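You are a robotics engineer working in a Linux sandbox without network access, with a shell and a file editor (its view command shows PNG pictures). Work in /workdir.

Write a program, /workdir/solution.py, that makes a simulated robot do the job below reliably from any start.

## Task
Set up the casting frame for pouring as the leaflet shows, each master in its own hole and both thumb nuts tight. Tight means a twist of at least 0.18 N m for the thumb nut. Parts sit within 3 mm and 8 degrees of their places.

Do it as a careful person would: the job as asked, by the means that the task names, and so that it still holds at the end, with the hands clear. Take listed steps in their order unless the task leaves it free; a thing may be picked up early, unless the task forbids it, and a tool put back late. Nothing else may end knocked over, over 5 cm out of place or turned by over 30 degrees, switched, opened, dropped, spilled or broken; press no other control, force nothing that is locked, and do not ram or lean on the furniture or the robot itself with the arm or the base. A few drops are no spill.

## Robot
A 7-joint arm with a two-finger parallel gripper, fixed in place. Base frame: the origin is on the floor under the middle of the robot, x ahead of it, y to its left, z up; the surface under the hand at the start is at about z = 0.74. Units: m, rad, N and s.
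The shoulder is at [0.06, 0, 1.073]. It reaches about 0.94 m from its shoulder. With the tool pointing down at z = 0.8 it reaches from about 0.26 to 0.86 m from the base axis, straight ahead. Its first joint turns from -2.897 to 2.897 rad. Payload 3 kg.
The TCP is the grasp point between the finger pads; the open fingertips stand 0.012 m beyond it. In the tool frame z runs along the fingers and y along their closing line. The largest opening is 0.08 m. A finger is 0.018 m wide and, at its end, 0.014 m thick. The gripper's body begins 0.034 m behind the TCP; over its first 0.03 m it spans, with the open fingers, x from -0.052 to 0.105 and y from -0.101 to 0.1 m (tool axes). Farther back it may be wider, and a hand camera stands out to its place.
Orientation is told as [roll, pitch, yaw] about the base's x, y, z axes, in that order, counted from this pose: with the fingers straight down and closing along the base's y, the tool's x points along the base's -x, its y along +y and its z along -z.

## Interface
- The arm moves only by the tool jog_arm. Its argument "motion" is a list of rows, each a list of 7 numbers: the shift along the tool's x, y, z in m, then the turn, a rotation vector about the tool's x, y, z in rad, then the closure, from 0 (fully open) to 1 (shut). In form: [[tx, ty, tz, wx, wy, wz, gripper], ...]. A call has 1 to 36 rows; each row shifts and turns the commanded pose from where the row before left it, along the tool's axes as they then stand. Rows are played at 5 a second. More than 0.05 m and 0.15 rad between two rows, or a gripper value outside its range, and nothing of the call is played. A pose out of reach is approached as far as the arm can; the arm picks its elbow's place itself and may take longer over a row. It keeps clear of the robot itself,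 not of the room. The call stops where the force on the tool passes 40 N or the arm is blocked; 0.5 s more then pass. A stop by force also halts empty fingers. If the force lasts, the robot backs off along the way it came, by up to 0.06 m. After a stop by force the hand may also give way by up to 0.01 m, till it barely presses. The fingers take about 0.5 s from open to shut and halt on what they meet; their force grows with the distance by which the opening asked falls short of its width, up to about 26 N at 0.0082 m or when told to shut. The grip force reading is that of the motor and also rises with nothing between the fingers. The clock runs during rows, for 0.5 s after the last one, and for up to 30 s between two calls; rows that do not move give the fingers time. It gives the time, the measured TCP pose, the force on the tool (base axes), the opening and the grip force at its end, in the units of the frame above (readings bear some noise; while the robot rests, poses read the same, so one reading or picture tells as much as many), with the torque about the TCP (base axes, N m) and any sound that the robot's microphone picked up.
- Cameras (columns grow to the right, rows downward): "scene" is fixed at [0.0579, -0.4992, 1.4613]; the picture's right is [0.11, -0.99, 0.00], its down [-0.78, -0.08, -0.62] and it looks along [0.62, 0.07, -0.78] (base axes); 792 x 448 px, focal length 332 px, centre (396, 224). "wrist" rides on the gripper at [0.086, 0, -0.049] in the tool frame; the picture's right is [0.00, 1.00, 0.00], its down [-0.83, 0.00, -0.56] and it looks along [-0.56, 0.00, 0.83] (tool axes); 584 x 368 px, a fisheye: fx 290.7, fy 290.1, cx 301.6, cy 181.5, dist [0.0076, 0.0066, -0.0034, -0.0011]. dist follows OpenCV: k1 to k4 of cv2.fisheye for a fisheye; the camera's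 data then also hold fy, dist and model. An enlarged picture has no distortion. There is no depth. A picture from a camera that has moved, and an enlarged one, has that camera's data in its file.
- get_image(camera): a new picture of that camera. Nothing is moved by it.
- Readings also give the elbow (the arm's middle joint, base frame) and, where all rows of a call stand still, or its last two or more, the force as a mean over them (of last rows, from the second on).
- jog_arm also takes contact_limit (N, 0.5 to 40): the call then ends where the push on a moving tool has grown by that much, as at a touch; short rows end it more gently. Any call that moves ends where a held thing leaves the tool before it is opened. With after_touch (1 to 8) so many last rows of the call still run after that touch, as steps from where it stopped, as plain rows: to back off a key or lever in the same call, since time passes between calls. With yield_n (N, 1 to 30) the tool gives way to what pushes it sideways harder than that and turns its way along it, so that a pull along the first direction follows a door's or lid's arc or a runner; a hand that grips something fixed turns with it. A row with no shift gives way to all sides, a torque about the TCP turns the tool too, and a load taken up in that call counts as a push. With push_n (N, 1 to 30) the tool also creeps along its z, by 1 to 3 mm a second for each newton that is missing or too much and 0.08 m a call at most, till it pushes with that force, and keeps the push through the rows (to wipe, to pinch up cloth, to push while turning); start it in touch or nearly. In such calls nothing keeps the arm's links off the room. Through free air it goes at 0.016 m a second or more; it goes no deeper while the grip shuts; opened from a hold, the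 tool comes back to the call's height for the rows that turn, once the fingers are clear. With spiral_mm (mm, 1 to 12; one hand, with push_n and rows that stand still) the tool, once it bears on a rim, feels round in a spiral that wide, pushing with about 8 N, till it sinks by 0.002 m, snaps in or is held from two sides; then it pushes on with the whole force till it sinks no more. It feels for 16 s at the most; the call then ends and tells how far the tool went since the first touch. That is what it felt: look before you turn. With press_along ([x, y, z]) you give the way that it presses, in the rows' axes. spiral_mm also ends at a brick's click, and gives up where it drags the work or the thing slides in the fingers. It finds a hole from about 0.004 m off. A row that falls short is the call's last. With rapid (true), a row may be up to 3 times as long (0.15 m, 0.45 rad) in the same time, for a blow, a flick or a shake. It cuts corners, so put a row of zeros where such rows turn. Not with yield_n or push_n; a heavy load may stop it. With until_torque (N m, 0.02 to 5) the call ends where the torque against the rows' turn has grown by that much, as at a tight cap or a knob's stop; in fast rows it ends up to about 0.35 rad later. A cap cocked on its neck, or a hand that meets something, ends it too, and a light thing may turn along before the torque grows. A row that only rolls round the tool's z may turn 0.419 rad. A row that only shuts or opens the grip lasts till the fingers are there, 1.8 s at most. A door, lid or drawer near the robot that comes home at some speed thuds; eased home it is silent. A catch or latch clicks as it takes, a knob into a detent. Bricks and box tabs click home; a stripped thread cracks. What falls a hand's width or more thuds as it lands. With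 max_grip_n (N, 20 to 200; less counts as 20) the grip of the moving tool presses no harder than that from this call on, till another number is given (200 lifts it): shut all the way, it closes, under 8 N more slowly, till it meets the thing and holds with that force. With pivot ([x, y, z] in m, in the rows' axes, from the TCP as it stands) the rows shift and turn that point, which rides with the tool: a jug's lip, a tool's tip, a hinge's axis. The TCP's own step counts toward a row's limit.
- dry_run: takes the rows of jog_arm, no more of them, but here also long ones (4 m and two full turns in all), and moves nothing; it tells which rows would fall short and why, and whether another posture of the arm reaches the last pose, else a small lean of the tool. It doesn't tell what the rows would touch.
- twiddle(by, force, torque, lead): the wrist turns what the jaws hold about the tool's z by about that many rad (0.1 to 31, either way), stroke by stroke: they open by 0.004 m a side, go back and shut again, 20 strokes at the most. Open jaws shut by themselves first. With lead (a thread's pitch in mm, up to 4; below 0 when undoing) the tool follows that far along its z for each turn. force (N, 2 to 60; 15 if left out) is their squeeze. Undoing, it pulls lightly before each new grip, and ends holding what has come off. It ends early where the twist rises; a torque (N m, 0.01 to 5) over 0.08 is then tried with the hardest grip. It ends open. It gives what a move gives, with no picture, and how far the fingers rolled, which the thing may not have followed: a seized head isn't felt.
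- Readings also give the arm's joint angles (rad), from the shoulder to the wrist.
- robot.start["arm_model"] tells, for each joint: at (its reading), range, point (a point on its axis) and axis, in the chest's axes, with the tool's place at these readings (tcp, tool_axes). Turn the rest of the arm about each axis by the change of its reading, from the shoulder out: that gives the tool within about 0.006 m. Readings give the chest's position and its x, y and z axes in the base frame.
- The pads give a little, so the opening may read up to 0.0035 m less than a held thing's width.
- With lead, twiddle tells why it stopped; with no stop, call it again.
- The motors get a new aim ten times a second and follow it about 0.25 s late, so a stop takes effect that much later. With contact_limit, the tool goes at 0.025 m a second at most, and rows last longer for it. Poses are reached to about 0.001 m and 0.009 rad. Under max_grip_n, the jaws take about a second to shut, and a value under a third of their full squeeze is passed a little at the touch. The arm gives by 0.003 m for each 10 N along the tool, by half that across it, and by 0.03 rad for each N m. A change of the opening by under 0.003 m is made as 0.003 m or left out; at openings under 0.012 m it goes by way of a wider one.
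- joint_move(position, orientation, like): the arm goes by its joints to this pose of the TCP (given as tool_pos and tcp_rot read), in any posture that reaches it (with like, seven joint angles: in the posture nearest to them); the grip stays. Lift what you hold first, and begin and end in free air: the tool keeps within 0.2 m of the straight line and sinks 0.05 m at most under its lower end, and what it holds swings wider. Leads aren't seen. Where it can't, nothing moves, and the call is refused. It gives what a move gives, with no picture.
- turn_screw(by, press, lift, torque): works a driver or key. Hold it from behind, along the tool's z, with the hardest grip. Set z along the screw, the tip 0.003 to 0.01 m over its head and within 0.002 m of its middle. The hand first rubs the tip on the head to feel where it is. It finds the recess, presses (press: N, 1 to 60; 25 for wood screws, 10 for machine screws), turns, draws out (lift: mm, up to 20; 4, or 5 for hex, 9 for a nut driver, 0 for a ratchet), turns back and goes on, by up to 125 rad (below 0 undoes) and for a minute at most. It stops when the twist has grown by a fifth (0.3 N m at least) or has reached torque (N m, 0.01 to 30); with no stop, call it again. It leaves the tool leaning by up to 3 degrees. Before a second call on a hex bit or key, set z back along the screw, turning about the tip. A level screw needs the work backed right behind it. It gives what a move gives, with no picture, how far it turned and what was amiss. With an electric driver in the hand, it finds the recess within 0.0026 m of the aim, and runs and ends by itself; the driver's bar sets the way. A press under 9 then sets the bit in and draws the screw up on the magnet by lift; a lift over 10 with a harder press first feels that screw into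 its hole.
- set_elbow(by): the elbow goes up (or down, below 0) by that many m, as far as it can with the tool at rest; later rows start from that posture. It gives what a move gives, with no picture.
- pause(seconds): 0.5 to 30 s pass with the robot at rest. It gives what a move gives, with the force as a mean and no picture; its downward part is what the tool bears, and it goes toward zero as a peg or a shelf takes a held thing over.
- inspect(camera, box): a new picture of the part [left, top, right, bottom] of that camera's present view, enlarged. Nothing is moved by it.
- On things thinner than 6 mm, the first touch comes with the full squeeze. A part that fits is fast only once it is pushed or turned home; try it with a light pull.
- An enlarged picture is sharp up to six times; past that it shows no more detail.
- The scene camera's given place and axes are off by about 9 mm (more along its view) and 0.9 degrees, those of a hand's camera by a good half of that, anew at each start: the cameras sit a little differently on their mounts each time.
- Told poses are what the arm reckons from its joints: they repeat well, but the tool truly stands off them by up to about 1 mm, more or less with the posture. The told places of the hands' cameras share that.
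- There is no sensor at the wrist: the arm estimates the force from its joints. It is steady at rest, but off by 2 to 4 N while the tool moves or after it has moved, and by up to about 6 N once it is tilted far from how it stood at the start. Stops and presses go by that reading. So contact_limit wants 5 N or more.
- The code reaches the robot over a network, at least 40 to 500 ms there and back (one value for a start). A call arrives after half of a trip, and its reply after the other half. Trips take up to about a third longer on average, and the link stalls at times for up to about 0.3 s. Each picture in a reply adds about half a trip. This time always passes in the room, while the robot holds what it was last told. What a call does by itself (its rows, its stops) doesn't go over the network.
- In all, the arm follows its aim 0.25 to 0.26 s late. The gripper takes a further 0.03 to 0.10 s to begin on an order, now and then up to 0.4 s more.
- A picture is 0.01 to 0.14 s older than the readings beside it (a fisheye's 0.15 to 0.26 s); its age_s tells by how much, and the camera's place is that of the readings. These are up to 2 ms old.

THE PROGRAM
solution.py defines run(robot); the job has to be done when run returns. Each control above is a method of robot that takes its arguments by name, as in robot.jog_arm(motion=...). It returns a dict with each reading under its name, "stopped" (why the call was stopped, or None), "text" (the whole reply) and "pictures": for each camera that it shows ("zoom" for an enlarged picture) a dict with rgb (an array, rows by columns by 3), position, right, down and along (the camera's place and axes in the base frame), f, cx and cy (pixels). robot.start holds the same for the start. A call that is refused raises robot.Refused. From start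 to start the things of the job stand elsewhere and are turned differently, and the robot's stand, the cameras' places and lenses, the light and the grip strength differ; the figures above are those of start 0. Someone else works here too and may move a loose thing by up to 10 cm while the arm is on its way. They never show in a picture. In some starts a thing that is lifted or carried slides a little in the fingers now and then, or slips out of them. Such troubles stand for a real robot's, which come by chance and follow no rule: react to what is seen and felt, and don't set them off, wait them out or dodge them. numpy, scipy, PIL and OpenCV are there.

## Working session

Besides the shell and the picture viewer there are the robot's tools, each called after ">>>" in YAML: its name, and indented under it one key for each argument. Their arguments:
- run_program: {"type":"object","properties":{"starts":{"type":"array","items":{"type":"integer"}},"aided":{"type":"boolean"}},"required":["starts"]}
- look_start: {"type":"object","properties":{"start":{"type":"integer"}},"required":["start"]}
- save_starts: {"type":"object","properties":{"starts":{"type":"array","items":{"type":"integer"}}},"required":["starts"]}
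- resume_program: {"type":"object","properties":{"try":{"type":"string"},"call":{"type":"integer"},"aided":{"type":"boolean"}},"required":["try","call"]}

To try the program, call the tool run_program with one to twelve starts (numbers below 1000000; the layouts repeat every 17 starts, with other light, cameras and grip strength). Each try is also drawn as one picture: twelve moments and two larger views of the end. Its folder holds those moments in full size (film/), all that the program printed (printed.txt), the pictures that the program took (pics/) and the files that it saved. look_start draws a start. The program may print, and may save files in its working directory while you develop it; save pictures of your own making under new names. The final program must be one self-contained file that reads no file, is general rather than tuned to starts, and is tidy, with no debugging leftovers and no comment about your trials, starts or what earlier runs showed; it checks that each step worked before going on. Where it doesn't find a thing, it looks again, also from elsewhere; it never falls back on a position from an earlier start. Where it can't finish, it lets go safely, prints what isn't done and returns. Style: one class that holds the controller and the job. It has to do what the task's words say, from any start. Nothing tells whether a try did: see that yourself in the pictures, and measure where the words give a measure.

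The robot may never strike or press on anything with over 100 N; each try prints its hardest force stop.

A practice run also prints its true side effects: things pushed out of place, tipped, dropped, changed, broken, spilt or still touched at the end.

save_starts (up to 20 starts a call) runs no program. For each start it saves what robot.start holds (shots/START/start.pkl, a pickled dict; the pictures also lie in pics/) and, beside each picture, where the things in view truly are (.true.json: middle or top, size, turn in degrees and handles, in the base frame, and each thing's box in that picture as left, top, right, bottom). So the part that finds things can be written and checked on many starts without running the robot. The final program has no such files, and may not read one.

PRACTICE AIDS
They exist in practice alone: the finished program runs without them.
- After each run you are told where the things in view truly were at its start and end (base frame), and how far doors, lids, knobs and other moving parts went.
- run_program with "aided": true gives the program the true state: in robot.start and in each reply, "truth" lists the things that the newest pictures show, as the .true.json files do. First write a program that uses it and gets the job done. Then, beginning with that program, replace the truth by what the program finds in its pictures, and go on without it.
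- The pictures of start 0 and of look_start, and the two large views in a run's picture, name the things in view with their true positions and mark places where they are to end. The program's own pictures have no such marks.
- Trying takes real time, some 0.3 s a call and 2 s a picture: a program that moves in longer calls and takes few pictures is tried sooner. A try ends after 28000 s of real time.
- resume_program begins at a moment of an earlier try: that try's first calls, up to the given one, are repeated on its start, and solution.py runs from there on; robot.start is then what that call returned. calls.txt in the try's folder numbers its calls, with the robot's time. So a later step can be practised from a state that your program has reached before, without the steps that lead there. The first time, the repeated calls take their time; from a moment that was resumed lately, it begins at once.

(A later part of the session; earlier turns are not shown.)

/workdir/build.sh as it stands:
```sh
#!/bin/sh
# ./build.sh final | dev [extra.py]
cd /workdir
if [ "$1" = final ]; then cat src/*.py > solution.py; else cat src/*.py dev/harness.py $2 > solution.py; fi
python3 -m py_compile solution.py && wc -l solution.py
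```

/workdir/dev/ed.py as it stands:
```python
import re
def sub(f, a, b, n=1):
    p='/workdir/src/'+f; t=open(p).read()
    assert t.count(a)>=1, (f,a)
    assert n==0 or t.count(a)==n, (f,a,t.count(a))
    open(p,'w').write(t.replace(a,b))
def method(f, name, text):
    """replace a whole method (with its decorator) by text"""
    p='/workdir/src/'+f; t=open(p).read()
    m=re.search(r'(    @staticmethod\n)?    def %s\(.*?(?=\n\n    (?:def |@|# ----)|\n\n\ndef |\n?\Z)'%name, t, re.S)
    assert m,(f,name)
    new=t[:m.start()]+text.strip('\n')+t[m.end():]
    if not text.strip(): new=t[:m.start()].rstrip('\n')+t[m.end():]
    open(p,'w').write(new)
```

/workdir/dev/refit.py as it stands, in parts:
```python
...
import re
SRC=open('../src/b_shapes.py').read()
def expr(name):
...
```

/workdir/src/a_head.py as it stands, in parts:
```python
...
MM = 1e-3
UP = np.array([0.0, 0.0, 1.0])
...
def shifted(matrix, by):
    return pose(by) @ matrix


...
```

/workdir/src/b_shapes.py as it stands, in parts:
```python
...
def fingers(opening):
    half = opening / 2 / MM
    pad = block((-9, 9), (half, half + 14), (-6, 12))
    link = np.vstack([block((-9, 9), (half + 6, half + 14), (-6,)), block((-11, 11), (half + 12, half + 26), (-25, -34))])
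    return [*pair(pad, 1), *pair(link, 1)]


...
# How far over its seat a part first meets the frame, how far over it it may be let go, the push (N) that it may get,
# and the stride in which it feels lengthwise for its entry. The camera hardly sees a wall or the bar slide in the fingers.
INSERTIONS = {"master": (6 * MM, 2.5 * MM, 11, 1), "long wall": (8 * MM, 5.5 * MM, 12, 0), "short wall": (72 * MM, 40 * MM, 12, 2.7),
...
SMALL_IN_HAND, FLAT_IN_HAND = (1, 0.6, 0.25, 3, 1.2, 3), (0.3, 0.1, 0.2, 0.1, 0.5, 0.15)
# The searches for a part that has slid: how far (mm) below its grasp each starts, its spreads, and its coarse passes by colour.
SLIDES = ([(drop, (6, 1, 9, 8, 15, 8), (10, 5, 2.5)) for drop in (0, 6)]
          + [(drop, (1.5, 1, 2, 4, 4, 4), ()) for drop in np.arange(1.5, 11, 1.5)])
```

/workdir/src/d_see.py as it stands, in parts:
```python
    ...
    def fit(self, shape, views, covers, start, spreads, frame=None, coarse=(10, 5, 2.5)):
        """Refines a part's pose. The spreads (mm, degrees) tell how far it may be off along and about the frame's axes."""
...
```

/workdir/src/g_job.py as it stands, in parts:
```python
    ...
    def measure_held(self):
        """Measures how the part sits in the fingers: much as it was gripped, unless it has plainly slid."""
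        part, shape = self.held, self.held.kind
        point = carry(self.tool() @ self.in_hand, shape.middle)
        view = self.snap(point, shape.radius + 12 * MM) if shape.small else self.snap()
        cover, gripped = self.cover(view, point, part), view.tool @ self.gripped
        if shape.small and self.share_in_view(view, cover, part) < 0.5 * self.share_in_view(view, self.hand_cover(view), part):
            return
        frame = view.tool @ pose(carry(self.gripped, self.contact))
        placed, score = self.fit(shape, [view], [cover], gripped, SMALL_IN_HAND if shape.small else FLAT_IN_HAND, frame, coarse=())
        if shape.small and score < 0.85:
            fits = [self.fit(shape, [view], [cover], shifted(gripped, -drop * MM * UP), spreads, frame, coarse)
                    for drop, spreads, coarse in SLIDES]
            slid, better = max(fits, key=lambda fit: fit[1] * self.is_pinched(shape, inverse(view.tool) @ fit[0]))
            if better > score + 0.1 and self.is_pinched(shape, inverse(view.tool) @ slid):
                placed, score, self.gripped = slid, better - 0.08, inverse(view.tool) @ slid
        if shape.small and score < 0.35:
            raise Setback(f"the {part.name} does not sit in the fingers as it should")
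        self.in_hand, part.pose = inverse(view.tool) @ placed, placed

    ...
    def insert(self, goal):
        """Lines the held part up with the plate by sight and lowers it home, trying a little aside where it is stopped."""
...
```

```bash
cd /workdir && sed -n 271,510p src/g_job.py; cat dev/t128.py
```

```text
        for nut in nuts:
            self.run_down(nut)
        for count in range(1, 9):
            firm = []
            for nut in nuts:
                self.straddle(nut)
                firm.append(self.twist_nut())
            if all(firm) and count >= 3:
                self.tight = True
                return self.withdraw()
        raise Unfinished("the thumb nuts do not stand the torque")

    def rake(self, tool, pull, opening):
        """Sets the fingers down at a pose and draws what stands before them along the table."""
        self.set_opening(opening)
        self.travel(shifted(tool, 60 * MM * UP))
        if self.lower(tool):
            raise Setback("the hand met something on its way down")
        self.jog([shifted(tool, pull)], step=4 * MM, contact_limit=25)
        self.move([shifted(self.tool(), -5 * MM * pull / norm(pull))], step=2 * MM)
        self.withdraw()

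    def drag(self, tool, route):
        """Presses the fingertips on what lies under this pose and slides it along the table."""
        self.set_opening(RAKE / 2)
        self.travel(shifted(tool, 60 * MM * UP))
        if not self.lower(tool):
            self.jog([shifted(tool, -15 * MM * UP)], step=MM, contact_limit=6)
        self.jog([shifted(self.tool(), shift) for shift in route], step=5 * MM, push_n=10, press_along=(-tool[2, :3]).tolist())
        self.withdraw()

    # ---- The job

    def is_home(self, part):
        """Whether a part sits at its place; for a nut it is enough to be on its stud."""
        miss = inverse(self.nearest_twin(part.kind, self.plate @ part.place, part.pose)) @ part.pose
        x, y, z = carry(miss, part.kind.middle) - part.kind.middle
        aside, above, turned = {"nut": (6, 12, 15), "master": (2.6, 2, 6)}.get(part.kind.family, (2.6, 2, 4))
        if part.name == "long wall" and abs(x) > SLOT_PLAY:
            return False
        return np.hypot(x, y) < aside * MM and -4 * MM < z < above * MM and norm(turn_of(miss)) < np.radians(turned)

    def is_stray(self, part):
        """Whether a loose part reaches over the plate without being at its place."""
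        if part.done or part.pose is None or self.is_home(part):
            return False
        points = carry(inverse(self.plate) @ part.pose, part.kind.skin)
        return (np.abs(points) < PLATE.corners.max(0))[:, :2].all(1).any()

    def outermost(self):
        """The placed parts that are not locked in. From the short walls on, each step's parts lock in all earlier ones."""
        done = [part for part in self.parts if part.done]
        return [part for part in done if part.step == done[-1].step or done[-1].step < 3]

    def empty_hand(self):
        """Lifts the hand clear, and sets what it holds down on the table, even if the fingers get there first."""
        self.jog([shifted(self.tool(), max(0, self.cruising_height() - self.tool()[2, 3]) * UP)], step=0.012)
        self.check_hold()
        for short in (2 * MM, 8 * MM, 20 * MM) if self.held is not None else ():
            grasp = SimpleNamespace(tool=inverse(self.in_hand) @ pose(-short * UP), contact=self.contact,
                                    width=self.reading["width"] + 2 * MM)
            pairing = self.plan_parking(self.held, [grasp], np.zeros(1))
            if pairing:
                self.set_down(pairing[1], checked=False)
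                break
        if self.held is not None:
            raise Unfinished(f"there is no room to set the {self.held.name} down")
        self.set_opening(0.08)

    def draw_plate_near(self):
        """Tows the plate a little by its near stud, if the far stud is beyond the upright hand's reach."""
        near, far = sorted(carry(self.plate, block((-106, 106), (0,), (84,))), key=lambda stud: polar(stud)[1])
        way = (near - far) / norm(near - far)
        if polar(far)[1] < UPRIGHT_REACH + 8 * MM:
            return
        rim = carry(self.plate, block(np.sign(way @ self.plate[:3, 0]) * np.array([134]), np.arange(-70, 71, 2), (8,)))
        wanted = (polar(far)[1] - UPRIGHT_REACH) / max(-way @ heading(polar(far)[0]), 0.3)
        run = self.free_run(rim, way, near, None, min(wanted, 40 * MM - self.plate_drawn))
        tool = upright(near - 22 * MM * way, np.arctan2(way[1], way[0])) @ FINGERS_DOWN
        tools = np.array([tool, tool @ upright((0, 0, 0), np.pi)])
        costs = self.effort(tools, np.zeros(2), self.relief(near))
        if run > 5 * MM and np.isfinite(costs).any():
            self.plate_drawn += run
            self.rake(tools[costs.argmin()], (run + 9 * MM) * way, 0)
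            self.move_plate(shifted(self.plate, run * way))
            if not self.track_plate(self.close_ups(carry(self.plate, PLATE_TOP * UP), 0.14, None)):
                raise Setback("the plate is not where it was drawn to")

    def make_way(self, part, costs):
        """Parks a part for a new grasp, or parks a neighbour that is in the way, or draws the part into the open.

        As a last means to get at a stray, a placed part is taken out of the frame again.
        """
        def distance(other):
            return norm(carry(part.pose, part.kind.skin) - carry(other.pose, other.kind.middle)).min()

        if self.park(part, costs):
            return
        flat = part.kind.family == "wall" and abs(part.pose[2, 1]) > 0.7
        drawing = self.plan_dragging(part) if flat else self.plan_raking(part)
        neighbours = [other for other in self.parts if not other.done and other.pose is not None and other is not part
                      and distance(other) < (0.07 * (part.kind.small and other.kind.small) if drawing else 0.14)]
        placed = self.outermost() if self.is_stray(part) and not drawing else []
        if self.clear_away(sorted(neighbours, key=distance) + sorted(placed, key=distance)):
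            return
        if not drawing:
            raise Setback(f"there is no way to grasp the {part.name}")
        (self.drag if flat else self.rake)(*drawing)
        part.pose, self.unsure = shifted(part.pose, drawing[1][-1] if flat else drawing[1]), True

    def park(self, part, costs):
        """Takes a part to a roomy spot. Tells whether there was a way to."""
        pairing = self.plan_parking(part, self.grasps(part), costs)
        if pairing:
            self.pick(part, pairing[0])
            self.set_down(pairing[1])
        return bool(pairing)

    def clear_away(self, parts):
        """Parks the first of these parts that can be parked. Tells whether there was one."""
        for part in parts:
            self.locate(part)
            if self.park(part, self.grasp_costs(part)):
                return True
        return False

    def burdens(self, part):
        """The loose parts that rest on a part."""
        points = carry(part.pose, part.kind.skin)
        loose = [(other, carry(other.pose, other.kind.skin)) for other in self.parts if not other.done and other.pose is not None]
        return [other for other, theirs in loose
                if theirs[:, 2].min() > points[:, 2].min() + 5 * MM and cKDTree(points).query(theirs)[0].min() < 3 * MM]

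    def doubt_long_walls(self, short_wall):
        """Has the long walls measured again if the first short wall stopped halfway, as it does where their slots are out of line."""
        stuck = short_wall.pose[2, 3] > (self.plate @ short_wall.place)[2, 3] + 10 * MM
        if stuck and not any(part.done for part in self.parts if part.name == "short wall"):
            for part in self.parts:
                part.done &= part.name != "long wall"

    def advance(self, part, due):
        """Measures a part, and either finds it at its place or takes it one move further: there, if it is due, or out of the way."""
        part.moves += 1
        if part.moves > MOST_MOVES:
            raise Unfinished(f"the {part.name} could not be put in its place")
        if part.pose is None:
            raise Setback(f"the {part.name} was not found")
        if due and part.step < 3:
            self.draw_plate_near()
        self.locate(part)
        part.done = self.is_home(part)
        if part.done or self.clear_away(self.burdens(part)):
            return
        if part.kind.family == "nut" and tilt_of(part.pose) > 3.03:
            self.choose_hinge(part)
        costs = self.grasp_costs(part)
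        pairing = self.plan_placing(part, costs) if due else None
        if pairing is None:
            if self.is_stray(part):
                self.reviewed = -1
            return self.make_way(part, costs)
        self.pick(part, pairing[0])
        self.insert(pairing[1])
        self.release()
        if part.name == "short wall":
            self.doubt_long_walls(part)

    def review(self):
        """Looks the frame over and takes back as not done what is plainly in view but not at its place.

        Parts that lock in others vouch for them by being at their places.
        """
        views = self.frame_views()
        if not self.track_plate(views):
            raise Setback("the plate is not where it was")
        for part in self.outermost():
            covers = [self.cover(view, carry(part.pose, part.kind.middle), part) for view in views]
            if sum(self.share_in_view(view, hidden, part) > 0.6 for view, hidden in zip(views, covers)) > 1:
                start = self.nearest_twin(part.kind, self.plate @ part.place, part.pose)
                start = shifted(start, (part.kind.family == "nut") * (part.pose - start)[2, 3] * UP)
                placed, score = self.fit(part.kind, views, covers, start, (1.5, 1.5, 1.5, 1, 1, 2), coarse=(3,))
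                part.pose = placed if score > 0.4 else part.pose
                part.done = score > 0.4 and self.is_home(part)

    def proceed(self):
        """Does what the job needs next. Tells whether the job is finished."""
        if self.unsure:
            self.empty_hand()
            self.survey()
            self.unsure, self.reviewed = False, -1 if any(part.done for part in self.parts) else 1
        waiting = [part for part in self.parts if not part.done]
        progress = waiting[0].step if waiting else len(STEPS) + self.tight
        if progress > self.reviewed:
            self.review()
            self.reviewed = max(progress, 1)
        elif waiting:
            part = max(filter(self.is_stray, waiting), key=lambda stray: stray.kind.radius, default=waiting[0])
            self.advance(part, due=part is waiting[0])
        elif not self.tight:
            self.tighten_nuts()
        else:
            return True
        return False

    def stand_clear(self):
        """Lets go of what is still held, on the table if there is room, and lifts the open hand."""
        try:
            self.empty_hand()
        except (Unfinished, *self.troubles):
            if self.held is not None:
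                self.jog([shifted(self.tool(), (self.table - self.tool()[2, 3]) * UP)], step=4 * MM, contact_limit=6)
                self.held = None
                self.set_opening(self.reading["width"] + RELEASE)
        self.jog([shifted(self.tool(), max(0, self.table + 0.22 - self.tool()[2, 3]) * UP)], step=0.012, rest=2)

    def work(self):
        try:
            for _ in range(MOST_SETBACKS):
                try:
                    while not self.proceed():
                        pass
                    print("The casting frame is set up.")
                    break
                except self.troubles as trouble:
                    print(f"Trying again: {trouble}.")
                    self.unsure = True
            else:
                raise Unfinished("there were too many setbacks")
        except Unfinished as reason:
            left = [f"placing the {part.name}" for part in self.parts if not part.done] + ["tightening the nuts"] * (not self.tight)
            print(f"Stopped, since {reason}. Not done: {', '.join(left) or 'the last check'}.")
        self.stand_clear()


def run(robot):
    FrameSetter(robot).work()
from off import *
import sys
runs=sorted(glob.glob('/workdir/runs/03[25]_*'))[int(sys.argv[1])::2]
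for r in runs:
    run=r.split('/')[-1]; last=None
    for f in sorted(glob.glob(r+'/v_*_measureheld.pkl')):
        n=int(f.split('/')[-1][2:5])
        if n<100: continue
        s,v=L(run,n); p=s.held
        if p.kind.small: continue
        key=s.gripped.tobytes()
        if key==last: continue
        last=key
        point=carry(v.tool@s.in_hand,p.kind.middle); cover=s.cover(v,point,p); g=v.tool@s.gripped; frame=v.tool@pose(carry(s.gripped,s.contact))
        sc=[s.fit(p.kind,[v],[cover],shifted(g,-d*MM*UP),FLAT_IN_HAND,frame,coarse=())[1] for d in (-2,0,2,4,6,8,10)]
        b=int(np.argmax(sc))
        print(run[-4:],n,p.name[:5],' '.join('%.2f'%x for x in sc),'<<<< %d %.2f'%(2*b-2,sc[b]-sc[1]) if b>1 and sc[b]>sc[1]+0.01 else '')
```

```bash
cd /workdir && ./build.sh dev && cd dev && nproc && (python3 t128.py 0 > /tmp/a0.txt & python3 t128.py 1 > /tmp/a1.txt; wait) ; cat /tmp/a0.txt /tmp/a1.txt | grep "<<<<"; cat /tmp/a0.txt /tmp/a1.txt | wc -l
```

```text
2081 solution.py
2
1020 160 short 0.53 0.52 0.52 0.61 0.80 0.84 0.88 <<<< 10 0.35
1020 180 clamp 0.57 0.66 0.73 0.74 0.59 0.41 0.10 <<<< 4 0.09
1023 152 short 0.84 0.88 0.89 0.87 0.80 0.76 0.71 <<<< 2 0.02
1033 119 long  0.75 0.80 0.86 0.88 0.86 0.80 0.73 <<<< 4 0.08
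1033 205 long  0.79 0.79 0.81 0.78 0.70 0.70 0.79 <<<< 2 0.02
1035 141 long  0.75 0.89 0.90 0.87 0.83 0.76 0.71 <<<< 2 0.01
1035 177 short 0.89 0.92 0.94 0.94 0.92 0.89 0.85 <<<< 2 0.02
1055 154 long  0.89 0.94 0.96 0.95 0.88 0.34 0.40 <<<< 2 0.03
1055 190 short 0.68 0.94 0.96 0.93 0.85 0.44 0.38 <<<< 2 0.02
1064 129 long  0.77 0.77 0.79 0.86 0.93 0.95 0.92 <<<< 8 0.18
1064 181 long  0.55 0.71 0.81 0.87 0.92 0.84 0.68 <<<< 6 0.22
1064 217 short 0.70 0.85 0.90 0.92 0.90 0.88 0.84 <<<< 4 0.07
1025 194 short 0.57 0.65 0.74 0.79 0.85 0.85 0.88 <<<< 10 0.23
1032 139 long  0.77 0.84 0.85 0.75 0.51 0.38 0.23 <<<< 2 0.01
1054 149 short 0.74 0.82 0.91 0.91 0.92 0.89 0.85 <<<< 6 0.10
1054 174 clamp 0.68 0.85 0.93 0.83 0.64 0.38 0.27 <<<< 2 0.08
1056 137 long  0.79 0.84 0.86 0.85 0.81 0.79 0.74 <<<< 2 0.02
1056 162 short 0.92 0.95 0.97 0.96 0.94 0.91 0.84 <<<< 2 0.02
1058 154 long  0.93 0.95 0.97 0.94 0.90 0.80 0.40 <<<< 2 0.01
1060 132 long  0.87 0.90 0.92 0.87 0.82 0.72 0.61 <<<< 2 0.02
1060 146 short 0.79 0.89 0.91 0.93 0.89 0.85 0.65 <<<< 4 0.04
108
```

```bash
cd /workdir && python3 - <<'E'
import sys; sys.path.insert(0,'/workdir/dev')
from ed import *
sub('b_shapes.py','''SLIDES = ([(drop, (6, 1, 9, 8, 15, 8), (10, 5, 2.5)) for drop in (0, 6)]
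          + [(drop, (1.5, 1, 2, 4, 4, 4), ()) for drop in np.arange(1.5, 11, 1.5)])''','''SMALL_SLIDES = ([(drop, (6, 1, 9, 8, 15, 8), (10, 5, 2.5)) for drop in (0, 6)]
                + [(drop, (1.5, 1, 2, 4, 4, 4), ()) for drop in np.arange(1.5, 11, 1.5)])
FLAT_SLIDES = [(drop, FLAT_IN_HAND, ()) for drop in range(2, 11, 2)]''')
sub('b_shapes.py',"The camera hardly sees a wall or the bar slide in the fingers.","A small slide of a wall or the bar in the fingers may go unseen.")
sub('g_job.py','''        if shape.small and score < 0.85:
            fits = [self.fit(shape, [view], [cover], shifted(gripped, -drop * MM * UP), spreads, frame, coarse)
                    for drop, spreads, coarse in SLIDES]''','''        if score < 0.85:
            fits = [self.fit(shape, [view], [cover], shifted(gripped, -drop * MM * UP), spreads, frame, coarse)
                    for drop, spreads, coarse in (SMALL_SLIDES if shape.small else FLAT_SLIDES)]''')
sub('g_job.py',"if better > score + 0.1 and self.is_pinched","if better > score + (0.1 if shape.small else 0.06) and self.is_pinched")
E
grep -n "SLIDES" src/*.py dev/harness.py; awk 'length>140' src/*.py; cat dev/rs.sh; ls runs/035_start1064 | grep state | sed -n 1,200p | tr '\n' ' ' | head -c 3000; ls runs | tail -14
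```

```text
src/b_shapes.py:212:SMALL_SLIDES = ([(drop, (6, 1, 9, 8, 15, 8), (10, 5, 2.5)) for drop in (0, 6)]
src/b_shapes.py:214:FLAT_SLIDES = [(drop, FLAT_IN_HAND, ()) for drop in range(2, 11, 2)]
src/g_job.py:137:                    for drop, spreads, coarse in (SMALL_SLIDES if shape.small else FLAT_SLIDES)]
# rs.sh run state plan
cd /workdir; (cat dev/layouts.py dev/plans.py dev/x_exp.py; echo "RESUME = '$(ls /workdir/runs/$1/state_$2*.pkl | head -1)'; RESUME_PLAN = $3; MOST_SETBACKS = ${4:-4}"; cat dev/x_resume.py) > dev/x_all.py; ./build.sh dev dev/x_all.py; date
state_0000_empty_hand.pkl state_0068_advance.pkl state_0074_plan_placing.pkl state_0100_advance.pkl state_0106_advance.pkl state_0112_plan_placing.pkl state_0138_advance.pkl state_0144_advance.pkl state_0150_plan_placing.pkl state_0176_advance.pkl state_0182_advance.pkl state_0188_plan_placing.pkl state_0214_advance.pkl state_0220_advance.pkl state_0226_plan_placing.pkl state_0252_advance.pkl state_0258_advance.pkl state_0264_plan_placing.pkl state_0290_advance.pkl state_0296_advance.pkl state_0302_plan_placing.pkl state_0328_advance.pkl state_0334_advance.pkl state_0340_plan_placing.pkl state_0366_advance.pkl state_0372_review.pkl state_0378_advance.pkl state_0384_plan_placing.pkl state_0478_empty_hand.pkl state_0516_review.pkl state_0522_advance.pkl state_0528_plan_placing.pkl state_0549_advance.pkl state_0555_plan_placing.pkl state_0576_advance.pkl state_0582_plan_placing.pkl state_0608_advance.pkl state_0614_advance.pkl state_0620_plan_placing.pkl state_0646_advance.pkl state_0652_review.pkl state_0658_advance.pkl state_0668_plan_placing.pkl state_0694_advance.pkl state_0700_advance.pkl state_0706_plan_placing.pkl state_0732_advance.pkl state_0738_review.pkl state_0744_advance.pkl state_0750_plan_placing.pkl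 state_0761_empty_hand.pkl state_0789_review.pkl state_0795_advance.pkl state_0801_plan_placing.pkl state_0827_advance.pkl state_0833_review.pkl state_0839_advance.pkl state_0845_plan_placing.pkl state_0871_advance.pkl state_0877_advance.pkl state_0883_plan_placing.pkl state_0909_advance.pkl state_0915_review.pkl state_0921_tighten_nuts.pkl state_1062_review.pkl state_1068_empty_hand.pkl state_end.pkl 034_start1046
034_start1047
034_start1048
035_start1054
035_start1055
035_start1056
035_start1057
035_start1058
035_start1059
035_start1060
035_start1061
035_start1063
035_start1064
036_start1061
```

```bash
cd /workdir && cat src/e_survey.py
```

```text
    # ---- Finding things

    def votes(self, views, height, names, besides=None):
        """For each colour, the share of the pictures that show it over each cell of the map, at this height.

        The known parts of the sort `besides` don't count.
        """
        points = GRID + (self.table + height) * UP
        hits = {name: np.zeros(GRID.shape[:2], np.float32) for name in {*names, "wood", "grey"}}
        for view in views:
            near = norm(points - self.camera(view)[:3, 3]) < 0.6
            pixels, misleading = self.project(view, points[near]), self.lookalikes(view, besides)
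            for name in hits:
                hidden = misleading if name in names else self.hand_cover(view)
                hits[name][near] += self.look_up(self.colour(view, name) > hidden, pixels, 0)
        plain = hits["wood"] + hits["grey"] + 0.6
        return {name: hits[name] / (plain + hits[name] * (name not in ("wood", "grey", "white"))) for name in hits}

    @staticmethod
    def spots(template, yaws, count, apart=0.016):
        """The best places for a template, which is a list of maps, each with a weight and a rectangle in mm."""
        size = int(max(np.hypot(max(-x0, x1), max(-y0, y1)) for _, _, x0, x1, y0, y1 in template) * MM / CELL) + 1
        offsets = np.stack(np.meshgrid(*[np.arange(-size, size + 1) * CELL / MM] * 2, [0]), -1)[:, :, 0]
        best, best_yaw = np.full(GRID.shape[:2], -np.inf), np.zeros(GRID.shape[:2])
        for yaw in np.radians(yaws):
            x, y, _ = np.moveaxis(carry(upright((0, 0, 0), -yaw), offsets), -1, 0)
            score = 0
            for votes, weight, x0, x1, y0, y1 in template:
                kernel = np.clip(np.minimum.reduce([x - x0, x1 - x, y - y0, y1 - y]) * MM / CELL + 0.5, 0, 1)
                score = score + cv2.filter2D(votes, -1, weight * kernel / kernel.sum(), borderType=cv2.BORDER_CONSTANT)
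            best_yaw[score > best], best = yaw, np.maximum(score, best)
        found = []
        for _ in range(count):
            cell = np.unravel_index(best.argmax(), best.shape)
            found.append((best[cell], upright(GRID[cell], best_yaw[cell])))
            local = carry(inverse(found[-1][1]), GRID)
            best[(np.abs(local[..., 0]) < max(apart, template[0][3] * MM)) & (np.abs(local[..., 1]) < apart)] = -np.inf
        return found

    def showing(self, views, point, count=4):
        """Of the pictures in which the hand leaves a point free, those that show it largest."""
        views = [view for view in views if not self.look_up(self.hand_cover(view), self.project(view, point), 1)]
        return sorted(views, key=lambda view: self.metres_per_pixel(view, point))[:count]

    def plate_spots(self, views, yaws):
        """Poses at which the maps show a rectangle of the plate's size with a red label."""
        votes = self.votes(views, PLATE_TOP, ["label"])
        template = [(votes["grey"], 1, -122, 122, -70, 70), (votes["wood"], -1, -122, 122, -70, 70),
                    (votes["label"], 1, -24, 24, -66, -54), (votes["wood"], 0.5, -145, 145, -95, 95)]
        return [shifted(spot, self.table * UP) for score, spot in self.spots(template, yaws, 3, 0.05) if score > 0.4]

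    def spot_plate(self, views):
        """Takes the plate to be the first spot whose edges and label the pictures confirm. Tells whether there is one."""
        for spot in self.plate_spots(views, range(0, 360, 4)):
            for view in self.showing(views, spot[:3, 3], 2):
                plate, agreement, _ = self.fit_plate([view], spot, FREE)
                if agreement > 0.5 and self.filling(LABEL, [view], [self.hand_cover(view)], plate) > 0.4:
                    self.plate = upright((*plate[:2, 3], self.table), yaw_of(plate))
                    return True
        return False

    def follow_plate(self, views):
        """Finds the plate again, where it was or where it has been moved to."""
        before = self.plate
        if not self.track_plate(self.showing(views, before[:3, 3], 3)):
            for spot in self.plate_spots(views, np.degrees(yaw_of(before)) + np.arange(-60, 61, 4)):
                self.move_plate(spot)
                if self.track_plate(self.showing(views, spot[:3, 3], 3)):
                    return
            self.move_plate(before)

    def spot_leaflet(self, views, wood, grey):
        """Looks for the leaflet's foot, a straight end of the bare wood somewhere beyond the plate."""
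        wood = np.where((np.abs(carry(inverse(self.plate), GRID)[..., :2]) < [0.125, 0.075]).all(-1), 0.8, wood).astype(np.float32)
        template = [(wood, -1, -205, 205, 4, 60), (wood, 1, -210, 210, -24, -4), (grey, 0.5, -205, 205, 4, 30),
                    (wood, 0.5, 220, 250, -10, 40), (wood, 0.5, -250, -220, -10, 40)]
        bearing = np.degrees(polar(self.plate[:3, 3])[0])
        (score, spot), = self.spots(template, bearing - 90 + np.arange(-70, 70, 2), 1)
        if score > 0.8:
            spot = shifted(spot, self.table * UP)
            views = self.showing(views, spot[:3, 3])
            self.leaflet = self.fit(LEAFLET, views, [self.hand_cover(view) for view in views], spot, (9, 9, 0.1, 0.1, 0.1, 3))[0]

    def candidates(self, shape, votes):
        """Poses at which the maps suggest a part of this sort."""
        def poses(template, yaws, count, height=0):
            return [shifted(spot, (self.table + height * MM) * UP) for score, spot in self.spots(template, yaws, count) if score > 0.2]

        maps = {height: layer[shape.colour] * self.in_workspace(GRID) for height, layer in votes.items()}
        half, yaws = shape.radius / MM, range(0, 180, 3)
        if shape.family == "wall":
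            filled = (maps[22] + maps[34] + 2 * maps[72]) / 4
            yield from poses([(filled, 1, -half, half, -3, 3), (filled, -0.5, -half - 30, half + 30, -16, 16)], yaws, 7, 6)
            for height in 10, 34, 90:
                lying = [(maps[height], 1, -half, half, -30, 30), (maps[height], -1, -half - 30, half + 30, -66, 66)]
                for spot in poses(lying, yaws, 2, height):
                    yield spot @ pose(turn=(np.pi / 2, 0, 0)) @ pose(-shape.middle)
        elif shape.family == "bar":
            on_frame = maps[90] * (norm((GRID - self.plate[:3, 3])[..., :2]) < 0.16)
            for dark, count, height in (maps[10], 6, 0), (on_frame, 1, 81):
                yield from poses([(dark, 1, -half, half, -9, 9), (dark, -1, -150, 150, -30, 30)], yaws, count, height)
        else:
            filled = np.maximum.reduce([maps[10], maps[22], maps[34]])
            yield from poses([(filled, 1, -6, 6, -6, 6), (filled, -1, -34, 34, -34, 34)], [0], 14)

    def off_leaflet(self, points, margin):
        """Whether points are this far before or beside the leaflet."""
        if self.leaflet is None:
            return True
        x, y, _ = np.moveaxis(carry(inverse(self.leaflet), points), -1, 0)
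        return (np.abs(x) > 0.21 + margin) | (y < -margin)

    def in_workspace(self, points):
        return (norm((points - SHOULDER)[..., :2]) < 0.97) & self.off_leaflet(points, 0)

    def is_vacant(self, point):
        """Whether a part that is still to be found could have its middle here."""
        known = [(part.kind, carry(inverse(part.pose), point)) for part in self.parts if part.pose is not None]
        return self.in_workspace(point) and all(
            norm(local - shape.middle) > 13 * MM and norm(local - shape.skin).min() > 5 * MM for shape, local in known)

    def map_table(self, views):
        """Finds the leaflet and the table's bare wood."""
        floor = self.votes(views, 0, [])
        self.spot_leaflet(views, floor["wood"], floor["grey"])
        self.bare = cv2.morphologyEx(np.uint8(floor["wood"] > 0.6), cv2.MORPH_CLOSE, np.ones((3, 3)))

    def map_racks(self, views):
        """Finds the grey racks that stand on the table, without taking the white cones for parts of them."""
        grey = self.votes(views, PLATE_TOP, ["grey"], besides=KINDS["cone"])["grey"]
        grey = cv2.morphologyEx(np.uint8(grey > 0.55), cv2.MORPH_CLOSE, np.ones((3, 3)))
        self.raised = grey & cv2.dilate(cv2.erode(grey, np.ones((9, 9))), np.ones((13, 13))) & self.off_leaflet(GRID, 35 * MM)

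    def spot_parts(self, views, least):
        """Gives each part that is not in place the pose that suits the pictures, if that has at least this score.

        Failing a better one, a part is taken to be where it was last seen. Places where it was missed count least.
        """
        loose = [part for part in self.parts if not part.done]
        votes = {height: self.votes(views, height * MM, {part.kind.colour for part in loose}) for height in (10, 22, 34, 72, 90)}
        last_seen = [(part.name, part.pose) for part in loose if part.pose is not None]
        for part in loose:
            part.pose = None
        for name in sorted({part.name for part in loose}, key=lambda name: (-KINDS[name].radius, name)):
            shape, wanted = KINDS[name], [part for part in loose if part.name == name]
            misses = [missed for part in wanted for missed in part.missed]
            doubtful = [(seen, 0.5) for sort, seen in last_seen if sort == name]
            expected = [self.plate @ part.place for part in wanted if part.tried] + [seen for seen, _ in doubtful]
            for spot in chain(expected, self.candidates(shape, votes)):
                point = carry(spot, shape.middle)
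                shown = self.showing(views, point)
                if len(shown) > 1 and self.is_vacant(point):
                    placed, score = self.fit_anew(shape, shown, point, [spot])
                    score *= 0.8 ** sum(norm(carry(placed, shape.middle) - carry(missed, shape.middle)) < 20 * MM for missed in misses)
                    if score > 0.65:
                        self.assign(wanted, placed)
                    elif score >= least:
                        doubtful.append((placed, score))
                if not wanted:
                    break
            for placed, _ in sorted(doubtful, key=lambda fit: -fit[1]):
                self.assign(wanted, placed)

    def assign(self, wanted, placed):
        """Hands a pose to one of the wanted parts of a sort: to the one whose place it is, if there is one."""
        if wanted and self.is_vacant(carry(placed, wanted[0].kind.middle)):
            at_place = [norm((self.plate @ part.place - placed)[:3, 3]) < 15 * MM for part in wanted]
            wanted.pop(int(np.argmax(at_place))).pose = placed

    def find_plate(self):
        """Sweeps the table till the plate shows, then measures it and the camera's mount from several sides."""
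        for bearing in 0, 0.6, -0.6, 0.3, -0.3, 1.1, -1.1, 1.6, -1.6:
            views = []
            for distance, lean in SWEEPS[0][2][:2 if abs(bearing) < 1 else 1]:
                self.travel(from_course([bearing, distance, self.table + 0.24, 0, lean, 0]))
                views.append(self.snap())
            self.balance(views)
            if self.spot_plate(views):
                middle = carry(self.plate, PLATE_TOP * UP)
                views = []
                for swing, side, lean in CALIBRATION_VIEWS:
                    tools = [about(SHOULDER, swing * UP) @ self.viewpoint(middle, 0.27, side * share, lean) for share in (1, 0.7, 0.4)]
                    views += self.look_from(tools, middle, 0.14)
                if self.calibrate(views):
                    self.table = self.plate[2, 3]
                    return
                self.mount, self.plate = np.eye(4), None
        raise Unfinished("the plate was not found")

    def survey(self):
        """Looks the table over, from other places each time, till all parts are found."""
        if self.bare is None:
            self.find_plate()
        views = self.frame_views()
        for (shift, wide, rings), least in zip(SWEEPS, (0.42, 0.42, 0.35)):
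            centre = polar(self.plate[:3, 3])[0] + shift
            for way, (distance, lean) in zip((0.36, -0.3), rings):
                for bearing in centre + wide * way * np.arange(-2, 3):
                    self.travel(from_course([bearing, distance, self.table + 0.23, 0, lean, 2 * shift]))
                    views.append(self.snap())
            self.balance(views)
            self.follow_plate(views)
            self.map_table(views)
            self.spot_parts(views, least)
            self.map_racks(views)
            if all(part.pose is not None for part in self.parts):
                return

    def move_plate(self, plate):
        for part in self.parts:
            if part.done:
                part.pose = plate @ inverse(self.plate) @ part.pose
        self.plate = plate

    def track_plate(self, views):
        """Follows the plate's small moves, by its edges or by the walls that hide them. Tells whether it was seen."""
        if not views:
            return False
        boxed = [part for part in self.parts if part.done and part.kind.family in ("master", "wall")]
        walls = [part for part in boxed if part.kind.family == "wall"]
        if len(walls) < 3:
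            plate, agreement, _ = self.fit_plate(views, self.plate)
        else:
            frame = SimpleNamespace(colour="teal or orange", sunk=20 * MM,
                                    pieces=[carry(wall.place, piece) for wall in walls for piece in wall.kind.pieces])
            plate, agreement = self.fit(frame, views, [self.cover(view, None, *boxed) for view in views], self.plate, LEVEL)
        if agreement > 0.4:
            self.move_plate(upright((*plate[:2, 3], self.table), yaw_of(plate)))
        return agreement > 0.4

    @staticmethod
    def viewpoint(point, distance, side, lean):
        """The tool pose from which the camera looks at a point."""
        tool = upright((0, 0, 0), polar(point)[0] + side) @ pose(turn=(0, lean, 0)) @ FINGERS_DOWN
        camera = tool @ CAMERA
        return shifted(tool, point - distance * camera[:3, 2] - camera[:3, 3])

    def look_from(self, tools, point, radius, subject=None):
        """A list with one enlarged picture, from the first of these poses that is free and has a clear view."""
        tools = np.array(tools)
        relief = self.relief(point, subject)
        costs = self.hindrance(shifted(tools, -20 * MM * UP), np.full(len(tools), 0.08), relief)
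        costs[~self.postures(tools)[1] | (tools[:, 2, 3] < self.table + 0.135)] = np.inf
        if subject is not None:
            sight = point + np.linspace(0.06, 0.7, 60)[:, None] * ((tools @ CAMERA)[:, None, :3, 3] - point)
            costs += 3 * (self.clearance(sight, relief)[0] < 0)
        if not np.isfinite(costs).any():
            return []
        self.travel(tools[np.argmin(costs + 0.01 * np.arange(len(tools)))])
        return [self.snap(point, radius)]

    def close_ups(self, point, radius, subject):
        """Enlarged pictures of a point from the left, the front and the right."""
        views = []
        oblique = (1.0, 0.1), (1.4, 0.3), (0.8, -0.1), (1.0, 0.45), (0.6, -0.3), (0.4, -0.5)
        choices = [oblique, [(0, lean) for lean in (-0.25, 0, 0.3, -0.45, -0.6)], [(-side, lean) for side, lean in oblique]]
        for choice in choices[::1 if to_course(self.tool())[5] > 0 else -1]:
            tools = [self.viewpoint(point, distance, *way) for way in choice for distance in (0.24, 0.3)]
            views += self.look_from(tools, point, radius, subject)
        return views

    def frame_views(self):
        return self.close_ups(carry(self.plate, 50 * MM * UP), 0.13, None)

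    def locate(self, part):
        """Measures a part from close by."""
        shape = part.kind
        point = carry(part.pose, shape.middle)
        views = self.close_ups(point, shape.radius + 25 * MM, part)
        if len(views) < 2:
            raise Setback(f"the {part.name} can't be seen from two sides")
        place = self.plate @ part.place
        expected = [part.pose, place] if norm((place - part.pose)[:2, 3]) < 15 * MM else [part.pose]
        placed, score = self.fit_anew(shape, views, point, expected, part)
        if score < 0.5:
            self.lose(part, "is not where it was")
        part.pose = placed

    @staticmethod
    def lose(part, how):
        part.missed.append(part.pose)
        part.pose = None
        raise Setback(f"the {part.name} {how}")
```

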